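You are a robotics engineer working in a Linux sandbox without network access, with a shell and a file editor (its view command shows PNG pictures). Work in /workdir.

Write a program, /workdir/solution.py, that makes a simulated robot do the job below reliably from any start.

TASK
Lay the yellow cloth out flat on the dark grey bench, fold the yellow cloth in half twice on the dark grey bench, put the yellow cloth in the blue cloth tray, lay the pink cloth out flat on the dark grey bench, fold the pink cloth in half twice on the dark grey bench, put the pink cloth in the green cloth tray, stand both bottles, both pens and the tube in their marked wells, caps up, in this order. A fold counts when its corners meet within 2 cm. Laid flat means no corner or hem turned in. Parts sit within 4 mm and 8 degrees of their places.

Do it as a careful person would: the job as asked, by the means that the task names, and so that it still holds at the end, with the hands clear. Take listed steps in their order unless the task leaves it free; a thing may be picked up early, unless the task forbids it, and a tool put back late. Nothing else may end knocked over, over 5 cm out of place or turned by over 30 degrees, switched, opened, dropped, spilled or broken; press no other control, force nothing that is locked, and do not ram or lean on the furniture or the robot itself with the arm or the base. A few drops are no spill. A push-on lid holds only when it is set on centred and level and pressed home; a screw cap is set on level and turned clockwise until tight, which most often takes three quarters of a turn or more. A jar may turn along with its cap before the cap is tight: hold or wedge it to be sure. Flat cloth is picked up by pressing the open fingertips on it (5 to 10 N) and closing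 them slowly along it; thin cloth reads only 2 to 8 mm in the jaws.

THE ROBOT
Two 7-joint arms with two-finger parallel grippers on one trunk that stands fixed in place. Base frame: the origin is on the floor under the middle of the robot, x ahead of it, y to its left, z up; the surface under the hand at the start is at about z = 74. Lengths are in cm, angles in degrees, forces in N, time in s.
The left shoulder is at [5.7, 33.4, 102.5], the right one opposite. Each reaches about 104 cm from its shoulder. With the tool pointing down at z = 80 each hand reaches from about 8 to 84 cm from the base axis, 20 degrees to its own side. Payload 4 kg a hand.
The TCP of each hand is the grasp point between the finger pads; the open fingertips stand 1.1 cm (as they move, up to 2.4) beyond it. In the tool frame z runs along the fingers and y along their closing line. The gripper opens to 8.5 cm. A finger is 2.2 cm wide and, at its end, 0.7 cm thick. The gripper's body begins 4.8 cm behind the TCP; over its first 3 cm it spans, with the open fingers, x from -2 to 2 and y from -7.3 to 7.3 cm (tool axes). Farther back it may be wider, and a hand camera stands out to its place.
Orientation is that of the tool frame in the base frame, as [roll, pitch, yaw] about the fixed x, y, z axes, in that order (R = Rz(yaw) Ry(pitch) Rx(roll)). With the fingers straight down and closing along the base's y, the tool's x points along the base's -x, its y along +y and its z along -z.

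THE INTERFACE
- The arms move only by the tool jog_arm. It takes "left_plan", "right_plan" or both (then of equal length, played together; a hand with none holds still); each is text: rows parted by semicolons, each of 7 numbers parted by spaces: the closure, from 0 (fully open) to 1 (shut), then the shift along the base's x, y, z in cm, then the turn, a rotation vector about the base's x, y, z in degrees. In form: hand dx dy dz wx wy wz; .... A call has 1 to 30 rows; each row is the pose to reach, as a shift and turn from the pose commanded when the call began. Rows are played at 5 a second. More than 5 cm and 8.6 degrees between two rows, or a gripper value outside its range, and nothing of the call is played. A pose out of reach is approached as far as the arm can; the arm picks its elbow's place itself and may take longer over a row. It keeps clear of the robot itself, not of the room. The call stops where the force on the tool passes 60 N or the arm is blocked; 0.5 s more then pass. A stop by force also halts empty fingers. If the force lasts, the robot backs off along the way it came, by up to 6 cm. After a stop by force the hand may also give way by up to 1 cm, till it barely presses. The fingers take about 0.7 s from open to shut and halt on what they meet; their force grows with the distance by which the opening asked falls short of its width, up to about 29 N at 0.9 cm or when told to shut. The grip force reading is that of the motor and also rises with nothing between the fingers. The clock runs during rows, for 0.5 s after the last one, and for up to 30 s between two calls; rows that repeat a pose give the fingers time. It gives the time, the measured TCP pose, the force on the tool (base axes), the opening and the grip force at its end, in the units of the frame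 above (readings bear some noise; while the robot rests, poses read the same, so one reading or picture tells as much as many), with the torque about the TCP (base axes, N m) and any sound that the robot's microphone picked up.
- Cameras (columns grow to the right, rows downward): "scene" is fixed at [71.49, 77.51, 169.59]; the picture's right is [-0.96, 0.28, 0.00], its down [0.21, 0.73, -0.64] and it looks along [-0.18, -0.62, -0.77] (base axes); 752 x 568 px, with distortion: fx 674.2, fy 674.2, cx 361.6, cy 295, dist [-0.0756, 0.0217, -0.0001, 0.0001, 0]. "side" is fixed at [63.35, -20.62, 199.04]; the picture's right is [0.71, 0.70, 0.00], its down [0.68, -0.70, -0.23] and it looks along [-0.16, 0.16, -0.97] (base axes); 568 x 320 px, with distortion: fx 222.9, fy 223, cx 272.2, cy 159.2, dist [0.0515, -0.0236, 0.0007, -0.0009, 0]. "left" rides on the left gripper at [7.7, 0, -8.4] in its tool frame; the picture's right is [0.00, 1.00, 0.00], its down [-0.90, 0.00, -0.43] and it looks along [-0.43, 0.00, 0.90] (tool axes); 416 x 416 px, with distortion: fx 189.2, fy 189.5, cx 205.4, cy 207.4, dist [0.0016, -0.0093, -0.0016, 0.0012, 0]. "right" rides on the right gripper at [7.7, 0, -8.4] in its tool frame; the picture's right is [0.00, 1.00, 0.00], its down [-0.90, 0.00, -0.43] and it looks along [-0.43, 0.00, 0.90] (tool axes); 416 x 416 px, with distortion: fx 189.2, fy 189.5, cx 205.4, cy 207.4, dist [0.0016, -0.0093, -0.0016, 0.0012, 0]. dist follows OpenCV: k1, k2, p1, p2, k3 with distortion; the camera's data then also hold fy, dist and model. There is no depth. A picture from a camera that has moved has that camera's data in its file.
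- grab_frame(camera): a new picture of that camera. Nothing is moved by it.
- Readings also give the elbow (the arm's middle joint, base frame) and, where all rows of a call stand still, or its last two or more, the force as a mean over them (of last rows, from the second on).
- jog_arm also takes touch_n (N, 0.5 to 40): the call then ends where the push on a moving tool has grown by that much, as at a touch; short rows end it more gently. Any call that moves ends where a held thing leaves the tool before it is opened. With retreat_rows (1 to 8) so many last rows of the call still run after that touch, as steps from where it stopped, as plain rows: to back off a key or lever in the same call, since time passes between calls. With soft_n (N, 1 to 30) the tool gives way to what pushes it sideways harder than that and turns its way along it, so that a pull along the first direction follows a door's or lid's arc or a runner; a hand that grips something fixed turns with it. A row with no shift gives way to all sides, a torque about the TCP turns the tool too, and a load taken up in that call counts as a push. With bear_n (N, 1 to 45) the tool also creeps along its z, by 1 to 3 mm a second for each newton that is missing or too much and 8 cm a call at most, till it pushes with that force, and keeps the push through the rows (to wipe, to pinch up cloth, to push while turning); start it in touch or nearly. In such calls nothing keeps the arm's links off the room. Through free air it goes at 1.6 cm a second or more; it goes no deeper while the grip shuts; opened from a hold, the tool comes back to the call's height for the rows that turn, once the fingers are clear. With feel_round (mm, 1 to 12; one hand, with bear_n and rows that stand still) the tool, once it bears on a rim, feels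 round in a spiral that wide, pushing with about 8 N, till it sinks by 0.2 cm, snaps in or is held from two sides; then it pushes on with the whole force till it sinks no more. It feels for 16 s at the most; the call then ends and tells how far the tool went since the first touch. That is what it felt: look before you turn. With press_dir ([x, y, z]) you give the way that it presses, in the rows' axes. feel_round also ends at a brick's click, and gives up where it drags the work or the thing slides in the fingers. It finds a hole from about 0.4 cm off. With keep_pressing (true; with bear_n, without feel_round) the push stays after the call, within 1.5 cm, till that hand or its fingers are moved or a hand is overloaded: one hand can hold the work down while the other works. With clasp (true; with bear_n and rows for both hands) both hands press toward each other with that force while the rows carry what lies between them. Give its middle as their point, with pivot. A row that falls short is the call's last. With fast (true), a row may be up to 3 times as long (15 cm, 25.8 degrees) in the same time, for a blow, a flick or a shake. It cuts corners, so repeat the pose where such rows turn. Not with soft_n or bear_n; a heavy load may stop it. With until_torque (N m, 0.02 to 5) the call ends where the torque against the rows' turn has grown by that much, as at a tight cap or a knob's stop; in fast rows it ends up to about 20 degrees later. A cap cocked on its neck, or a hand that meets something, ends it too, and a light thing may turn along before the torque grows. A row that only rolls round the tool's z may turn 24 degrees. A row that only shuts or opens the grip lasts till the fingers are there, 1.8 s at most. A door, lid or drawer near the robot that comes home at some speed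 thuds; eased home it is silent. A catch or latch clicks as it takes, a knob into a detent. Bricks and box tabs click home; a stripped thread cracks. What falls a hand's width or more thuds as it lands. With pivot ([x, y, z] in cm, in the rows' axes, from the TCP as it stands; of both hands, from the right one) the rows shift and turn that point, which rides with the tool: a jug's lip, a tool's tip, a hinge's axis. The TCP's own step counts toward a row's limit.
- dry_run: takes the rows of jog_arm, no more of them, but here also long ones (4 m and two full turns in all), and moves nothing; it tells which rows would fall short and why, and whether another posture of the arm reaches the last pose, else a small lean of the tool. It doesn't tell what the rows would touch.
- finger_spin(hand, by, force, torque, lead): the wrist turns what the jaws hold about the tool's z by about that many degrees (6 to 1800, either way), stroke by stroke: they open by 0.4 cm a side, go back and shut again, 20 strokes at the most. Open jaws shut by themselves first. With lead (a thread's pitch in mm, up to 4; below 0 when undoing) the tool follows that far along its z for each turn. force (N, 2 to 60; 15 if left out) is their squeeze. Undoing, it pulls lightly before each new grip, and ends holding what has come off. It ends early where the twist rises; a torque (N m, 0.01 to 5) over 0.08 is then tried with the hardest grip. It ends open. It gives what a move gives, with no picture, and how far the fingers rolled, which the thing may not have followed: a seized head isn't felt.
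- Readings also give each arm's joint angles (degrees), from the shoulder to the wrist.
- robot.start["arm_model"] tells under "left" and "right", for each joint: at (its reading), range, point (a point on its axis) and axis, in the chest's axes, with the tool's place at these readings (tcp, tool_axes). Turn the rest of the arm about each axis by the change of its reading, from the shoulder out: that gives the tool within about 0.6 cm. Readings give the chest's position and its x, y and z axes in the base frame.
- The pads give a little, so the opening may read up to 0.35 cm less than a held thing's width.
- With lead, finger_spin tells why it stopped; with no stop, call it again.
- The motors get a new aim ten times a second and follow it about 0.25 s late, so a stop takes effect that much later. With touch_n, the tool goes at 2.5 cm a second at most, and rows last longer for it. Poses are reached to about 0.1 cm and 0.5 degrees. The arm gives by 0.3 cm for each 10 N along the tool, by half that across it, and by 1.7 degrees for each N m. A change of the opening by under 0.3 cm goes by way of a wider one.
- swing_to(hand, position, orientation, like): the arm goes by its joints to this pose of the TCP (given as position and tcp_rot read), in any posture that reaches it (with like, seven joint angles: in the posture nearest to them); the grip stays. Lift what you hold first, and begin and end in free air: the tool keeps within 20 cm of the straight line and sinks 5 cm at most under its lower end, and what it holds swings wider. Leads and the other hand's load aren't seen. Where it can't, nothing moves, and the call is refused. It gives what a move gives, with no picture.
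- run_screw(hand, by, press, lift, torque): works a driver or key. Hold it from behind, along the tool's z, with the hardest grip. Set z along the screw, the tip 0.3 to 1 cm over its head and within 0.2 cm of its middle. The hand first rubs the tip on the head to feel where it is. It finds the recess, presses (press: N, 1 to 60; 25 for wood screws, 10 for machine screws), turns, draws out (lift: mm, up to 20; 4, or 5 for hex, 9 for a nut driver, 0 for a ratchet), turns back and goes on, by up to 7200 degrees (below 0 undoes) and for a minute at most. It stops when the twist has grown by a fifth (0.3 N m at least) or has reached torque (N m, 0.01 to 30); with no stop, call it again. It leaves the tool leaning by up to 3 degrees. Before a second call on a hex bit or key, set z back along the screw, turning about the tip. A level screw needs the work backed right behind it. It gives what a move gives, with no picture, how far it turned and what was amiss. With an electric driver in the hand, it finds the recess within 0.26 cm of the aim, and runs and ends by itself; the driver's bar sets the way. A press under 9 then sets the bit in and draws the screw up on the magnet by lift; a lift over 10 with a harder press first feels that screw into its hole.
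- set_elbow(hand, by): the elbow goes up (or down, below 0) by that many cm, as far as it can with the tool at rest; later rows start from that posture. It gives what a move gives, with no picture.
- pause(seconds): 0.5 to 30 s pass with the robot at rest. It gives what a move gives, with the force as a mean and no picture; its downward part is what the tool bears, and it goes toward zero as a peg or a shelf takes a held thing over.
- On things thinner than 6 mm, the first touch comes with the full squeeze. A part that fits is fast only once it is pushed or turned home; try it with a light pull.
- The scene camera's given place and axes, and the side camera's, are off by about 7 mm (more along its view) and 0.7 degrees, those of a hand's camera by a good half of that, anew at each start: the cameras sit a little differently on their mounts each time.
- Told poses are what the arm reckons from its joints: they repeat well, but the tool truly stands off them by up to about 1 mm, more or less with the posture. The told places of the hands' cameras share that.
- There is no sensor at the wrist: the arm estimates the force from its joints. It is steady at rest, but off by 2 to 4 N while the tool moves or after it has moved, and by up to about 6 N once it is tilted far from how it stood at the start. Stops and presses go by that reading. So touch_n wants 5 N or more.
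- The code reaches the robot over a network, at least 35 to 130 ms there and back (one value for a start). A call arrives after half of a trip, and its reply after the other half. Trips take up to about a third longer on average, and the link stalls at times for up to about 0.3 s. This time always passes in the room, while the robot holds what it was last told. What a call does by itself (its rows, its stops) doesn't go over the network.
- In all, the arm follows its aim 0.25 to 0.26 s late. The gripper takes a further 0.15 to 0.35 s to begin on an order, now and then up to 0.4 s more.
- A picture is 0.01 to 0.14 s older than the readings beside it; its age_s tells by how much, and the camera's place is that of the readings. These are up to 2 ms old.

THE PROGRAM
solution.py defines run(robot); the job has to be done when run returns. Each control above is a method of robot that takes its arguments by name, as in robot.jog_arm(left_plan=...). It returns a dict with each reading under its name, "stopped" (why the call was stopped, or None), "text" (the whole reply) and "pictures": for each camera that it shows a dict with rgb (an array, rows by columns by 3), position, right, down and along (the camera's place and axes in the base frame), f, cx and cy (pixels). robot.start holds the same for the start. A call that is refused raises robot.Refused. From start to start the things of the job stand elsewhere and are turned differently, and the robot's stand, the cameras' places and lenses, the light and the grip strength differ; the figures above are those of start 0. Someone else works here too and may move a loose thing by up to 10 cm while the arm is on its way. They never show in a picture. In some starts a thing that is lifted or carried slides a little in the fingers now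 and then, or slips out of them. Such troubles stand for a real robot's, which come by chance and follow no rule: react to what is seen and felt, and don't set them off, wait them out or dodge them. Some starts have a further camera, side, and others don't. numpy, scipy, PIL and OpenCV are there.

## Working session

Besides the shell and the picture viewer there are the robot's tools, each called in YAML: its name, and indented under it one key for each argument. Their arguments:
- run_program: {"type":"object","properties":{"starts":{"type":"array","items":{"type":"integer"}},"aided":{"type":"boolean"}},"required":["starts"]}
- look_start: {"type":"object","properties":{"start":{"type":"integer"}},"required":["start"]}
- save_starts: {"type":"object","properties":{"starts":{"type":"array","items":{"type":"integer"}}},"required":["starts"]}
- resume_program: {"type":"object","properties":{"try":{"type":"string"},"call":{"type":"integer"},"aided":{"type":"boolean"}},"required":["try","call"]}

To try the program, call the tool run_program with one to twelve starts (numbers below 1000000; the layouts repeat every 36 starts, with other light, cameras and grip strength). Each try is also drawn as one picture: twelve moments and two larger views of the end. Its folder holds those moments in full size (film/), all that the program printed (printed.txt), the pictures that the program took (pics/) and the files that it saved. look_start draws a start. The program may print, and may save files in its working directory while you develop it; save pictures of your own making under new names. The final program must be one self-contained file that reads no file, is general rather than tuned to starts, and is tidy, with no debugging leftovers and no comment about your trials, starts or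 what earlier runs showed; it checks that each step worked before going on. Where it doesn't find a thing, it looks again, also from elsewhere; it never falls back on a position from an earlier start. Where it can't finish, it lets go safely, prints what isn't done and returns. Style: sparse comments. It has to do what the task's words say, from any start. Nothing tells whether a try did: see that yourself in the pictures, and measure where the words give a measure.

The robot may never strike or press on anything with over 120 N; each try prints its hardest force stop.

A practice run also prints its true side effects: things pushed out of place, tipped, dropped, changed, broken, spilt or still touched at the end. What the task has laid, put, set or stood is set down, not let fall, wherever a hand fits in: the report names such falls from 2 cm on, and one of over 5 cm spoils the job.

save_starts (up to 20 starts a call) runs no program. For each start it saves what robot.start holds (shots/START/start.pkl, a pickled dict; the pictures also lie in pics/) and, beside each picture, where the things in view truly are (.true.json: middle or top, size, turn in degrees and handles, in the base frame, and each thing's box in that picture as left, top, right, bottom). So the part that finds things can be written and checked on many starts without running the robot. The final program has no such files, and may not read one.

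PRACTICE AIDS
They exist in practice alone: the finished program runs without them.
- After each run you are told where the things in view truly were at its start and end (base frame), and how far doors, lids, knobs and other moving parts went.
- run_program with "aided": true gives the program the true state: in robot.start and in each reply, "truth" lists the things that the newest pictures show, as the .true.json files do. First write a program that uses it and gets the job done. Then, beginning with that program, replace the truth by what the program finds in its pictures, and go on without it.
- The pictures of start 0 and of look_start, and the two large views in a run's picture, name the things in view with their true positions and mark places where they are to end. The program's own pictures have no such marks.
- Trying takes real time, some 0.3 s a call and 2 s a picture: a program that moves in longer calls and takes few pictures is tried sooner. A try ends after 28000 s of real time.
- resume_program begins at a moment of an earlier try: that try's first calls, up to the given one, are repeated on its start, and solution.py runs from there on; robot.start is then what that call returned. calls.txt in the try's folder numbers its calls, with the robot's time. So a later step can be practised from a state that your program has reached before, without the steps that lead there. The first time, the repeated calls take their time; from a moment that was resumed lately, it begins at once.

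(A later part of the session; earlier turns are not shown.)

```bash
cd /workdir && python3 dev/f4.py 054 | cut -c1-150; ls dev
```

```text
054_start10  #135  UNDO hem= L len [28.1 28.7] w 1.27/1.24 1.24/1.19 0.24/0.35 z 76.6/76.5 F [8, 8] [7, 9] lean [16, 16] yaw [180, -180] 13.8, 27.8, 1
054_start10  #149  ok   hem= L len [27.6 28.3] w 1.32/1.27 1.27/1.19 0.59/0.41 0.57/0.41 z 76.5/76.5 F [9, 10] [8, 8] lean [16, 16] yaw [179, -181] 13
054_start10  #252  UNDO hem= L len [28.1 28.3] w 1.32/1.27 1.27/1.24 0.27/0.32 z 76.5/76.5 F [8, 7] [7, 7] lean [16, 16] yaw [179, -181] 13.6, 27.5, 1
054_start10  #267  ok   hem= L len [27.7 28.4] w 1.32/1.27 1.27/1.24 0.32/0.32 0.24/0.32 z 76.5/76.5 F [9, 8] [8, 10] lean [16, 16] yaw [180, -180] 13
054_start10  #381  ok   hem= L len [28.2 28.6] w 1.32/1.24 1.27/1.24 0.65/0.41 0.59/0.41 z 76.5/76.5 F [9, 7] [7, 8] lean [16, 16] yaw [180, -180] 13.
054_start12  #166  UNDO hem= L len [27.8 27.9] w 1.24/1.24 1.24/1.21 0.24/0.36 z 76.5/76.5 F [9, 9] [8, 9] lean [16, 16] yaw [182, -178] 27.3, 13.4, 2
054_start12  #180  UNDO hem= L len [27.2 27.8] w 1.24/1.28 1.24/1.24 0.24/0.41 z 76.5/76.5 F [7, 7] [9, 7] lean [16, 16] yaw [183, -177] 27.1, 13.4, 2
054_start15  #124  UNDO hem= R len [27.6 27.6] w 1.29/1.21 1.29/1.33 0.23/0.31 z 76.5/76.5 F [8, 9] [8, 9] lean [16, 16] yaw [-179, 181] 13.4, 27.3, 1
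054_start15  #138  ok   hem= R len [27.4 26.8] w 1.33/1.21 1.33/1.21 0.35/0.35 0.35/0.35 z 76.6/76.5 F [8, 6] [10, 8] lean [16, 16] yaw [-177, 183] 27
054_start15  #305  UNDO hem= R len [27.8 27.6] w 1.29/1.25 1.25/1.25 0.23/0.31 z 76.6/76.5 F [9, 8] [8, 9] lean [16, 16] yaw [-179, 181] 13.4, 27.3, 1
054_start15  #319  ok   hem= R len [27.8 26.8] w 1.36/1.25 1.33/1.25 0.51/0.31 0.47/0.31 z 76.5/76.5 F [7, 7] [8, 9] lean [8, 24] yaw [-173, 187] 27.1
054_start15  #467  UNDO hem= R len [27.4 27.6] w 1.25/1.21 1.25/1.21 0.23/0.31 z 76.6/76.5 F [8, 9] [8, 9] lean [16, 16] yaw [-178, 182] 27.0, 13.4, 2
054_start19  #121  UNDO hem= L len [28.  27.8] w 1.22/1.19 1.19/1.15 0.25/0.32 z 76.5/76.5 F [10, 6] [8, 8] lean [16, 16] yaw [180, -180] 27.4, 13.4, 
054_start19  #135  UNDO hem= L len [27.2 27.8] w 1.51/1.15 1.15/1.15 0.32/0.25 z 76.7/76.5 F [8, 8] [7, 8] lean [16, 16] yaw [181, -179] 26.5, 13.4, 2
054_start19  #149  ok   hem= L len [27. 27.] w 1.19/1.12 1.15/1.08 0.36/0.40 0.36/0.40 z 76.6/76.5 F [8, 5] [8, 9] lean [16, 16] yaw [184, -176] 26.3,
054_start19  #269  ok   hem= L len [28.2 27.6] w 1.30/1.12 1.19/1.12 0.50/0.36 0.47/0.36 z 76.5/76.5 F [8, 7] [9, 10] lean [16, 16] yaw [180, -180] 27
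054_start19  #402  ok   hem= L len [28.  27.4] w 1.19/1.19 1.19/1.15 0.43/0.32 0.43/0.32 z 76.5/76.5 F [7, 9] [8, 8] lean [16, 16] yaw [180, -180] 13.
054_start22  #102  ok   hem= L len [28.  27.6] w 1.24/1.24 1.20/1.24 0.48/0.40 0.48/0.40 z 76.7/76.5 F [10, 8] [7, 8] lean [16, 16] yaw [181, -179] 27
054_start27  #116  ok   hem= R len [28.2 27.4] w 1.32/1.24 1.27/1.24 0.35/0.35 0.35/0.32 z 76.6/76.5 F [8, 7] [8, 8] lean [16, 16] yaw [-180, 180] 13.
054_start27  #420  UNDO hem= R len [28.  27.8] w 1.27/1.24 1.27/1.24 0.24/0.32 z 76.6/76.5 F [8, 8] [7, 9] lean [16, 16] yaw [-180, 180] 13.6, 28.0, 1
054_start27  #434  UNDO hem= R len [27.9 27. ] w 1.24/1.19 1.24/1.19 0.24/0.32 z 76.6/76.5 F [7, 7] [8, 6] lean [16, 16] yaw [-182, 178] 13.5, 26.9, 1
054_start27  #448  UNDO hem= R len [27.9 27.1] w 1.32/1.27 1.32/1.27 0.24/0.32 z 76.6/76.5 F [5, 7] [10, 8] lean [16, 16] yaw [-180, 180] 13.5, 27.2, 
054_start27  #591  UNDO hem= R len [28.  28.4] w 1.19/1.24 1.19/1.24 0.24/0.32 z 76.6/76.5 F [8, 8] [7, 6] lean [16, 16] yaw [-180, 180] 13.4, 27.8, 1
054_start27  #605  UNDO hem= R len [28.2 27.6] w 1.43/1.19 1.43/1.19 1.11/0.19 z 76.5/76.5 F [7, 7] [9, 9] lean [8, 24] yaw [-173, 187] 27.0, 13.2, 27
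054_start27  #619  ok   hem= R len [27.9 27.4] w 1.43/1.19 1.43/1.19 0.97/0.32 0.97/0.32 z 76.5/76.5 F [7, 8] [9, 7] lean [8, 24] yaw [-173, 187] 27.3
054_start31  #161  UNDO hem= R len [27.6 27.8] w 1.25/1.19 1.25/1.16 0.23/0.35 z 76.6/76.5 F [9, 10] [9, 8] lean [16, 16] yaw [-180, 180] 13.4, 27.4, 
054_start31  #175  ok   hem= R len [28.  27.2] w 1.45/1.25 1.39/1.19 1.04/0.32 0.84/0.32 z 76.4/76.5 F [9, 8] [8, 7] lean [16, 16] yaw [-176, 184] 27.
054_start31  #324  ok   hem= R len [27.3 27.6] w 1.25/1.19 1.25/1.19 0.67/0.32 0.67/0.32 z 76.6/76.5 F [8, 8] [8, 8] lean [16, 16] yaw [-180, 180] 13.
054_start38  #124  UNDO hem= R len [28.  28.5] w 1.23/1.28 1.21/1.23 0.24/0.29 z 76.5/76.5 F [9, 9] [8, 7] lean [16, 16] yaw [-179, 181] 27.9, 13.7, 2
054_start38  #138  UNDO hem= R len [27.8 27.4] w 1.28/1.21 1.28/1.21 0.24/0.33 z 76.6/76.5 F [8, 10] [6, 7] lean [16, 16] yaw [-178, 182] 27.4, 13.1, 
054_start38  #152  ok   hem= R len [27.4 27.5] w 1.23/1.23 1.21/1.21 0.29/0.33 0.24/0.33 z 76.4/76.5 F [8, 8] [8, 7] lean [16, 16] yaw [-178, 182] 27.
054_start38  #319  ok   hem= R len [27.8 28.4] w 1.28/1.28 1.23/1.23 0.53/0.33 0.53/0.33 z 76.6/76.5 F [8, 7] [9, 7] lean [16, 16] yaw [-182, 178] 13.
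054_start38  #486  -    hem= R len [27.8 28. ] w 1.32/1.21 1.32/1.21 0.53/0.35 0.53/0.35 z 76.5/76.5 F [9, 8] [7, 7] lean [16, 16] yaw [-180, 180] 13.
054_start38  #635  UNDO hem= R len [27.6 28.6] w 1.23/1.21 1.21/1.17 0.24/0.33 z 76.6/76.5 F [9, 5] [9, 8] lean [16, 16] yaw [-181, 179] 27.5, 13.6, 2
054_start45  #293  ok   hem= R len [27.9 27.7] w 1.26/1.26 1.26/1.18 0.44/0.37 0.44/0.37 z 76.6/76.5 F [7, 9] [9, 8] lean [16, 16] yaw [-180, 180] 27.
054_start45  #535  UNDO hem= R len [28.1 28.1] w 1.29/1.33 1.26/1.29 0.22/0.33 z 76.6/76.5 F [8, 9] [9, 8] lean [16, 16] yaw [-179, 181] 13.2, 27.9, 1
054_start45  #549  ok   hem= R len [27.8 27.6] w 1.29/1.29 1.26/1.29 0.63/0.37 0.41/0.37 z 76.6/76.5 F [8, 9] [9, 8] lean [16, 16] yaw [-177, 183] 27.
054_start53  #235  ok   hem= L len [27.7 27.5] w 1.24/1.16 1.24/1.64 0.52/0.36 0.52/0.36 z 76.5/76.6 F [8, 7] [7, 7] lean [16, 16] yaw [182, -178] 13.
054_start53  #357  UNDO hem= L len [28.  27.8] w 1.28/1.20 1.24/1.16 0.24/0.32 z 76.5/76.6 F [8, 10] [8, 7] lean [16, 16] yaw [181, -179] 13.4, 27.3, 
054_start53  #499  UNDO hem= L len [27.8 27.7] w 1.16/1.08 1.08/1.16 0.24/0.32 z 76.5/76.6 F [8, 7] [9, 8] lean [16, 16] yaw [180, -180] 13.4, 27.6, 1
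054_start53  #519  UNDO hem= L len [27.  27.4] w 1.16/1.16 1.12/1.16 0.24/0.20 z 76.5/76.5 F [8, 9] [7, 9] lean [16, 16] yaw [180, -180] 13.4, 27.0, 1
054_start53  #533  ok   hem= L len [27.4 27.8] w 1.28/1.16 1.24/1.16 0.40/0.36 0.40/0.36 z 76.5/76.5 F [9, 4] [8, 6] lean [16, 16] yaw [183, -177] 27.
054_start6   #139  UNDO hem= R len [27.6 27.7] w 1.24/1.24 1.21/1.24 0.25/0.19 z 76.5/76.6 F [8, 7] [8, 9] lean [16, 16] yaw [-179, 181] 13.2, 27.6, 1
054_start6   #299  UNDO hem= R len [27.6 27.2] w 1.21/1.15 1.15/1.12 0.25/0.31 z 76.6/76.6 F [7, 6] [7, 7] lean [16, 16] yaw [-181, 179] 13.4, 27.5, 1
054_start6   #313  ok   hem= R len [27.1 26.9] w 1.12/1.15 1.12/1.15 0.47/0.31 0.47/0.31 z 76.6/76.6 F [7, 7] [9, 7] lean [16, 16] yaw [-181, 179] 13.
054_start6   #434  UNDO hem= R len [27.6 27. ] w 1.21/1.21 1.21/1.15 0.25/0.31 z 76.5/76.6 F [7, 7] [6, 7] lean [16, 16] yaw [-179, 181] 27.3, 13.4, 2
054_start6   #448  UNDO hem= R len [27.2 27. ] w 1.15/1.21 1.12/1.21 0.25/0.19 z 76.5/76.6 F [9, 6] [8, 8] lean [16, 16] yaw [-179, 181] 26.7, 13.1, 2
054_start6   #462  UNDO hem= R len [27.4 26.8] w 1.15/1.21 1.15/1.33 0.25/0.31 z 76.5/76.6 F [8, 4] [8, 8] lean [16, 16] yaw [-178, 182] 27.0, 13.3, 2
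054_start6   #552  UNDO hem= R len [28.  27.6] w 1.21/1.12 1.21/1.12 0.25/0.31 z 76.7/76.6 F [7, 3] [9, 7] lean [16, 16] yaw [-180, 180] 13.6, 27.7, 1
054_start6   #566  UNDO hem= R len [27.6 27. ] w 1.21/1.15 1.15/1.15 0.47/0.19 z 76.6/76.5 F [7, 7] [8, 8] lean [16, 16] yaw [-180, 180] 13.5, 27.0, 1
054_start6   #580  UNDO hem= R len [27.4 27.2] w 1.24/1.15 1.24/1.15 0.65/0.19 z 76.6/76.5 F [7, 3] [8, 8] lean [16, 16] yaw [-180, 180] 13.4, 27.0, 1
054_start8   #190  ok   hem= R len [27.6 27.6] w 1.33/1.29 1.29/1.29 0.55/0.31 0.55/0.31 z 76.6/76.5 F [8, 3] [9, 8] lean [16, 16] yaw [-179, 181] 13.
054_start8   #323  ok   hem= R len [28.2 27.5] w 1.29/1.33 1.29/1.33 0.62/0.31 0.62/0.31 z 76.6/76.4 F [8, 9] [8, 6] lean [16, 16] yaw [-180, 180] 13.
arm1.py
base.py
build.py
cfg.py
col.py
cu.py
cur.py
curl.py
cz.py
e1.py
e10.py
e11.py
e12.py
e13.py
e14.py
e15.py
e16.py
e17.py
e2.py
e3.py
e4.py
e5.py
e6.py
e7.py
e8.py
e9.py
ear2.py
ears.py
ed.py
f2.py
f3.py
f4.py
f5.py
f6.py
f7.py
foldpics.py
fp2.py
h1.py
h2.py
kits.py
last.py
lay.py
layouts.py
laypics.py
laystat.py
lib.py
mock.py
mont.py
o.sh
orth.py
ov.py
r2.py
reach.py
rounds.py
seq.py
sol_054.py
spyf.py
src_050
src_053
src_054
src_056
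st.py
stat.py
sv.py
sv2.py
sv3.py
t1.py
t10.py
t11.py
t12.py
t13.py
t14.py
t15.py
t16.py
t17.py
t18.py
t19.py
t2.py
t20.py
t21.py
t3.py
t4.py
t5.py
t6.py
t7.py
t8.py
t9.py
trays.py
vw.py
w1.py
x1.py
x2.py
x3.py
x4.py
x5.py
x5t.py
x6.py
x7.py
x8.py
x9.py
xb.py
```

```bash
cd /workdir && grep -n -E "NARROW|WIDE|PINCH|DOUBLE" dev/src_050/40_cloth.py | head -20; ls runs | grep -E "^0(4[0-9]|5[0-2])" | tr '\n' ' '; cat dev/x8.py | head -60; cat dev/x5.py | head -80
```

```text
6:NARROW, PINCH, WIDE = 4.5, 6.0, 7.2
15:Spot = namedtuple("Spot", "xy closings flat span", defaults=[PINCH])
179:            return Spot(xy, [inward], True, NARROW)
291:        if min(q.grip for q in plan.values()) < closure(PINCH + 0.5):
292:            rig.play({h: [rig.pose(h).but(grip=closure(w)) for w in (*np.linspace(WIDE, 2.2, 9)[1:], 2.2)] for h in plan}, **PRESS)
317:            missed = {h: q.but(grip=min(q.grip, closure(NARROW + 0.7))) for h, q in flat.items() if not self.holds(h)}
351:        widths = [*np.linspace(0, PINCH, 9)[1:], PINCH, PINCH]
357:        steps = [(0, 2.5, closure(PINCH)), (1.2, 3.5, closure(1.5)), (2.4, 3.5, 1.0), (2.4, 1.3, 1.0)]
528:        inset, span, goal = (FROM_SIDE, NARROW, 90) if first else ((norm(b - a) - 10.4) / 2, WIDE, 180)
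529:        if first and self.variant % 3 == 0: span = WIDE  #D
040_start1 041_start1 042_start1 043_start30 044_start1 045_start1 046_start1 047_start30 048_start47 048_start59 049_start30 050_start1 050_start11 050_start14 050_start20 050_start26 050_start30 050_start33 050_start44 050_start47 050_start5 050_start52 050_start59 051_start11 052_start11 CASES = [(0, 4, 4.7, 0.0, 0.4), (0, 10, 4.7, -0.4, 0.0), (0, 7, 4.7, 0.4, -0.4), (1, 4, 4.3, 0.0, 0.4), (1, 10, 4.3, -0.4, 0.0), (1, 7, 4.3, 0.4, -0.4)]
def run(robot):
    rig, c = setup(robot, *S30)
    def corners():
        rig.call("grab_frame", camera="right")
        return np.array(rig.thing("yellow cloth")["own_corners"])[:, :2]
    k = corners()
    print(k.tolist())
    order = {0: {"left": np.argsort(-k[:, 1])[:2], "right": np.argsort(k[:, 1])[:2]}, 1: {"left": np.argsort(k[:, 0])[:2], "right": np.argsort(-k[:, 0])[:2]}}
    for axis, row, W, dl, dr in CASES:
        plan, info = {}, {}
        for h, d in zip(HANDS, (dl, dr)):
            a, b = sorted(order[axis][h], key=lambda i: k[i, axis])
            u = unit(k[b] - k[a])
            n = across(u) * np.sign(across(u) @ (k.mean(0) - k[a]))
            xy = (k[a] + row * 1.964 * u if row < 7 else k[b] - (14 - row) * 1.964 * u if row > 7 else (k[a] + k[b]) / 2) + d * u + 1.8 * n
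            yaw = wrap(bearing(u) - 90, 90 * SIDE[h] if axis == 0 else (0 if h == "left" else -180), 180)
            plan[h], info[h] = touching(xy, yaw, (0, 0), W), (a, b, u, d)
        rig.travel({h: q.shifted([0, 0, 5]) for h, q in plan.items()})
        if W < 7:
            gather(c, plan, W, 8)
        else:
            gather2(c, plan, W)
        k2 = corners()
        for h, (a, b, u, d) in info.items():
            p = rig.pose(h).p[:2]
            print("axis", axis, "row", row, "W", W, h[0], "off", d, "len %.1f" % norm(k[a] - k[b]), "links %.2f %.2f" % ((p - k2[a]) @ u / 1.964 - row, (k2[b] - p) @ u / 1.964 - (14 - row)), "w %.2f" % rig.width(h))
        rig.play({h: [rig.pose(h)] * 4 for h in plan}, **PRESS)
        rig.play({h: [rig.pose(h).but(p=rig.pose(h).p + [0, 0, tip_length(w) - tip_length(0) - 0.25], grip=closure(w)) for w in [*np.linspace(0, W + 0.6, 7)[1:], W + 0.6]] for h in plan})
        for _ in range(3):
            if not rig.move({h: rig.pose(h).but(p=at(rig.pose(h).p, BENCH + 7)) for h in plan}): break
        k = corners()
def run(robot):
    rig, c = setup(robot, *S1)
    k = shot(c, "right", "start")
    y = k[:, 1].mean()
    W, UNPIN, UP = 7.2, 2.2, 0.6
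    plan = {"left": touching(np.array([45.0, y]), 0, (8, 0), W), "right": touching(np.array([55.3, y]), -180, (-8, 0), W)}
    c.hover(plan)
    rig.move({h: [q.shifted([0, 0, 4]), q.shifted([0, 0, 0.9])] for h, q in plan.items()})
    rig.play({h: [rig.pose(h)] * 6 for h in plan}, **PRESS)
    rig.play({h: [rig.pose(h).but(grip=g) for g in [*np.linspace(closure(W), closure(UNPIN), 9)[1:], closure(UNPIN)]] for h in plan}, **PRESS)
    shot(c, "left", "arch")
    rig.move({h: rig.pose(h).shifted([0, 0, UP]) for h in plan}, step=0.5)
    shot(c, "left", "unpinned")
    rig.play({h: [rig.pose(h).but(grip=g) for g in [*np.linspace(closure(UNPIN), 0.985, 4)[1:], 0.948, 1.0]] for h in plan})
    c.tighten(plan)
    shot(c, "left", "shut")
    way = np.array([0, -1.0])
    rig.move({h: [rig.pose(h).shifted([0, 0, 12.5]), rig.pose(h).shifted([0, 16, 15])] for h in plan}, step=3, hold=3)
    shot(c, "scene", "hang")
    lay_folded(c, way, low=3.6, lean=0)
    shot(c, "left", "laid")
    release_folded(c, way)
    shot(c, "left", "free")
```

```bash
cd /workdir && for r in 047 048 049 050 051 052; do python3 dev/r2.py $r 2>/dev/null | grep -E "FOLD2" | cut -c1-90; done | head -60; cat dev/f3.py; cat dev/cfg.py
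```

```text
   @347 FOLD2/7.2 lean28 193(q5.6) NOSE@367 183(q1.9) STOWED@382 
   @92 FOLD2/7.2 lean21 207(q5.8) 155(q5.3) >pf- 422 >pf+ 482 >pf- 561! 567 >ffW+ 745 >ffW
   @228 FOLD2/7.2 lean21 199(q4.8) 211 >fp+ 342 >fp- 439 >ffW- 704 >ffW+ 748F c3:1.3^ c2:0
   @486 FOLD2/7.2 SHORT@487 lean21 197(q4.5) 177(q6.1) >pf END@541
   @96 FOLD2/7.2 lean28 205(q5.4) 223(q6.6) >pf+ 468 >ff- 399 >fp+ 445 >ffW- 732F c3:-0.0 
   @221 FOLD2/7.2 SHORT@222 SHORT@232 lean28 196(q2.5) 177 >fp- 251 >pp+ 646 >ffW- 744F c3
   @437 FOLD2/7.2 SHORT@438 lean28 181(q1.2) 159 >pf END@474
   @156 FOLD2/7.2 lean28 203(q6.3) NOSE@176 301!(h1.9,5.1) STOWED@192 150 94(q7.2) >fetch 
   @452 FOLD2/7.2 SHORT@453 lean28 208(q5.6) 340 >fp- 595 >ffW+ 754F c0:0.1 c1:1.7^ c3:1.1
   @126 FOLD2/7.2 lean28 SHORT@142 190(q1.6) NOSE@147 182(q1.1) STOWED@162 
   @285 FOLD2/7.2 SHORT@286 SHORT@295 SHORT@296 SHORT@298 SHORT@299 SHORT@300 147(q6.4) 14
   @381 FOLD2/7.2 SHORT@382 lean28 190(q4.5) 199 >fp+ 241 >fp- 408! 414 >pf+ 443 >pp END@4
   @204 FOLD2/7.2 SHORT@205 SHORT@214 SHORT@217 SHORT@218 SHORT@219 131(q6.3) 176 >fetch 2
   @517 FOLD2/7.2 SHORT@518 SHORT@519 SHORT@520 lean28 END@535
   @177 FOLD2/7.2 lean21 201(q4.3) 239 >pf+ 251 >pf+ 533 >ffW- 755F c3:0.1^ c0:0.1 c2:0.3 
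   @480 FOLD2/7.2 lean21 187(q4.6) 231 >pp- 344 >pf END@533
   @114 FOLD2/7.2 SHORT@123 SHORT@124 SHORT@126 SHORT@127 SHORT@128 159 307 >fp+ 322 >pf- 
   @292 FOLD2/7.2 SHORT@293 SHORT@294 SHORT@295 lean28 202(q4.8) 308(h4.1,7.6) >fp- 253 >p
   @131 FOLD2/7.2 lean28 209(q5.5) 179 >fetch 218 >pf+ 403 >pf- 534 >ffW- 419 >ffW+ 745F c
   @315 FOLD2/7.2 SHORT@316 lean28 189(q2.4) NOSE@336 185(q2.1) STOWED@351 
   @77 FOLD2/7.2 lean28 196(q4.8) 202 >pp SHORT@117+ 304 >fp- 319 >fp+ 295 >fp- 289 >pf+ 7
import sys,re,glob,ast,numpy as np
np.set_printoptions(precision=1,suppress=True,linewidth=220)
for d in sorted(glob.glob(f'runs/{sys.argv[1]}_start*')):
    L=open(d+'/log.txt').read().split('\n')
    for i,l in enumerate(L):
        if l.startswith('FOLD False'):
            n=[x for x in L[:i] if x.startswith('#')][-1].split()[0]
            prev=[x for x in L[:i] if x.startswith('SEEN')][-1]
            c0=np.array(ast.literal_eval(prev.split(' at ')[1]))
            print(d[5:],n,l[:200]); print('   before',c0.ravel())
            for x in L[i+1:]:
                if x.startswith('SPY') and '[[' in x:
                    c=np.array(ast.literal_eval(x[x.index('[['):])); print('   %-7s'%x.split()[1],(c-[c[:,0].mean(),c[:,1].max(),74]).ravel(), c[:,:2].mean(0))
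                if x.startswith('SEEN'):
                    c=np.array(ast.literal_eval(x.split(' at ')[1])); print('   seen   ',(c-[c[:,0].mean(),c[:,1].max(),74]).ravel(), c[:,:2].mean(0), x.split(' TRUE')[0][5:]); break
# cfg.py RUNDIR -> dev/cur.py with that run's mounts, zone and obstacles source
import sys,re
out={}
for run in sys.argv[1:]:
    L=open(f'/workdir/runs/{run}/log.txt').read().splitlines()
    m=[eval(l[6:l.index(']')+1]) for l in L if l.startswith('mount')][:2]
    z=[l for l in L if l.startswith('zone')][0]
    clocks=[float(re.search(r't=([\d.]+)',l)[1]) for l in L if l.startswith('#')]
    out[run]=(m,eval(z[5:z.index(']')+1]),float(z.split()[-1]),clocks)
open('/workdir/dev/cur.py','w').write('RUNS=%r\n'%out+'''
def resume(robot, colour="yellow"):
    t = robot.start["clock"]
    name = min(RUNS, key=lambda r: min(abs(c - t) for c in RUNS[r][3]) + (0 if not ONLY or r in ONLY else 9))
    mounts, zone, edge, _ = RUNS[name]
    job = Job(Rig(robot)); rig, c = job.rig, job.cloths
    rig.mount = dict(zip(HANDS, map(np.array, mounts)))
    c.centre, c.near_edge, c.colour = np.array(zone), edge, colour
    y = zone[1] - 17.5
    for k, x in (("green", edge + 3.5), ("blue", edge + 26)):
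        job.trays[k] = np.array([[x, y], [x + 19.5, y], [x + 19.5, y - 19.5], [x, y - 19.5]])
    job.kit.obstacles = lambda: np.zeros((0, 4))
    job.note_obstacles()
    print("resumed", name)
    return job, rig, c
ONLY = ()
''')
```

```bash
cd /workdir
sed -n '/^#9[6-9] /,/^#11[4-5] /p' runs/056_start88/log.txt | cut -c1-260; cat dev/build.py; sed -n 98,102p runs/056_start88/calls.txt | cut -c1-150
```

```text
#96 jog_ 4s t=237.1 l 52.3 6.1 78.0 y91 l-28,-1 F2,2,-0 w3.04/0 r 52.3 -17.5 77.8 y-89 l-28,-0 F-2,0,-1 w3.04/0   
#97 jog_ 4s t=239.6 l 54.2 6.2 86.4 y91 l0,-0 F1,-1,-0 w3.04/0 r 54.1 -17.4 86.4 y-89 l0,-0 F-1,2,-2 w3.04/0   
#98 jog_ 1s t=241.3 l 45.9 5.8 107.0 y91 l0,-0 F1,0,-0 w8.52/0 r 46.0 -19.2 107.0 y-89 l-0,0 F-2,1,0 w8.52/0   
#99 grab 1s t=241.3 left  
#100 grab 1s t=241.3 right  
SEEN yellow area 383 notch 0.35 [13.6, 27.9, 13.6, 27.5] dent 0.24 une 0.04 whole  TRUE 0.52 75.8 [0.8, 27.5, 1.9, 27.6] at [[40.2, 8.6, 74.1], [40.1, 8.2, 74.8], [40.8, -19.3, 75.8], [40.0, -19.0, 74.1]]
FOLD False variant 1 [([41.6, -5.6, 76.4], 179, [16.0, -0.0]), ([52.4, -5.7, 76.4], -181, [-16.0, 0.0])]
#101 jog_ 3s t=245.8 l 41.6 -5.6 87.0 y179 l16,-0 F1,-2,-0 w5.20/0 r 52.4 -5.7 87.0 y-181 l-16,0 F-2,-0,1 w5.24/0   
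#102 grab 1s t=245.8 left  
#103 grab 1s t=245.8 right  
UNMOVED 0.0
MIDDLE left -14.1 14.25 pleat 0.0
MIDDLE right -14.45 14.0 pleat 0.0
#104 jog_ 2s t=247.9 l 41.5 -5.4 77.3 y179 l16,-0 F0,-0,-0 w5.20/0 r 52.5 -5.6 77.3 y-181 l-16,1 F-2,0,0 w5.24/0   
#105 jog_ 4s t=249.7 l 41.5 -5.5 76.5 y179 l16,-0 F-0,1,8 w5.24/2 r 52.5 -5.5 76.3 y-181 l-16,1 F-3,0,10 w5.29/2  {'bear_n': 8, 'press_dir': [0, 0, -1]} 
#106 jog_ 16s t=254.8 l 41.7 -5.5 76.8 y179 l16,-0 F1,1,8 w1.21/2 r 52.6 -5.4 76.8 y-181 l-16,1 F-2,2,8 w1.21/1  {'bear_n': 8, 'press_dir': [0, 0, -1]} 
#107 jog_ 3s t=255.8 l 41.7 -5.5 76.9 y179 l16,-0 F1,-0,2 w1.16/1 r 52.6 -5.6 76.8 y-181 l-16,0 F-2,2,2 w1.16/1   
#108 jog_ 22s t=263.6 l 41.5 -5.5 76.8 y179 l16,-1 F1,-1,2 w0.24/36 r 52.5 -5.6 76.7 y-181 l-16,0 F-1,2,2 w0.15/36   
UNDO 0.24 0.15
#109 jog_ 8s t=265.4 l 41.6 -5.5 76.8 y179 l16,-1 F0,-0,8 w0.24/36 r 52.5 -5.6 76.7 y-181 l-16,0 F-4,0,8 w0.15/35  {'bear_n': 8, 'press_dir': [0, 0, -1]} 
#110 jog_ 12s t=269.4 l 41.6 -5.6 76.2 y179 l16,-1 F-0,-1,9 w5.36/2 r 52.6 -5.6 76.2 y-181 l-16,0 F-1,-0,7 w5.32/1   
#111 jog_ 3s t=271.1 l 41.5 -5.4 86.5 y179 l16,-1 F2,-2,0 w5.20/0 r 52.5 -5.6 86.5 y-181 l-16,0 F-0,1,-1 w5.20/0   
#112 jog_ 2s t=273.7 l 46.0 5.8 107.0 y179 l-0,0 F1,0,-1 w8.48/0 r 46.0 -19.1 106.9 y-181 l-0,-0 F0,0,-2 w8.52/0   
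#113 grab 1s t=273.7 left  
#114 grab 1s t=273.7 right  
import sys,glob,re
# build.py [final] [extra files...] -> solution.py
args=sys.argv[1:]
final='final' in args
extra=[a for a in args if a!='final']
txt=''.join(open(f).read() for f in sorted(glob.glob('/workdir/src/*.py')))
for f in extra: txt+='\n'+open(f).read()
if final:
    txt=''.join(l for l in txt.splitlines(True) if not l.rstrip().endswith('#D'))
    txt=re.sub(r'\n{4,}','\n\n\n',txt).rstrip()+'\n'
compile(txt,'solution.py','exec')
open('/workdir/solution.py','w').write(txt)
98 241.3 s jog_arm
99 241.4 s grab_frame
100 241.4 s grab_frame
101 245.8 s jog_arm
102 245.8 s grab_frame
```

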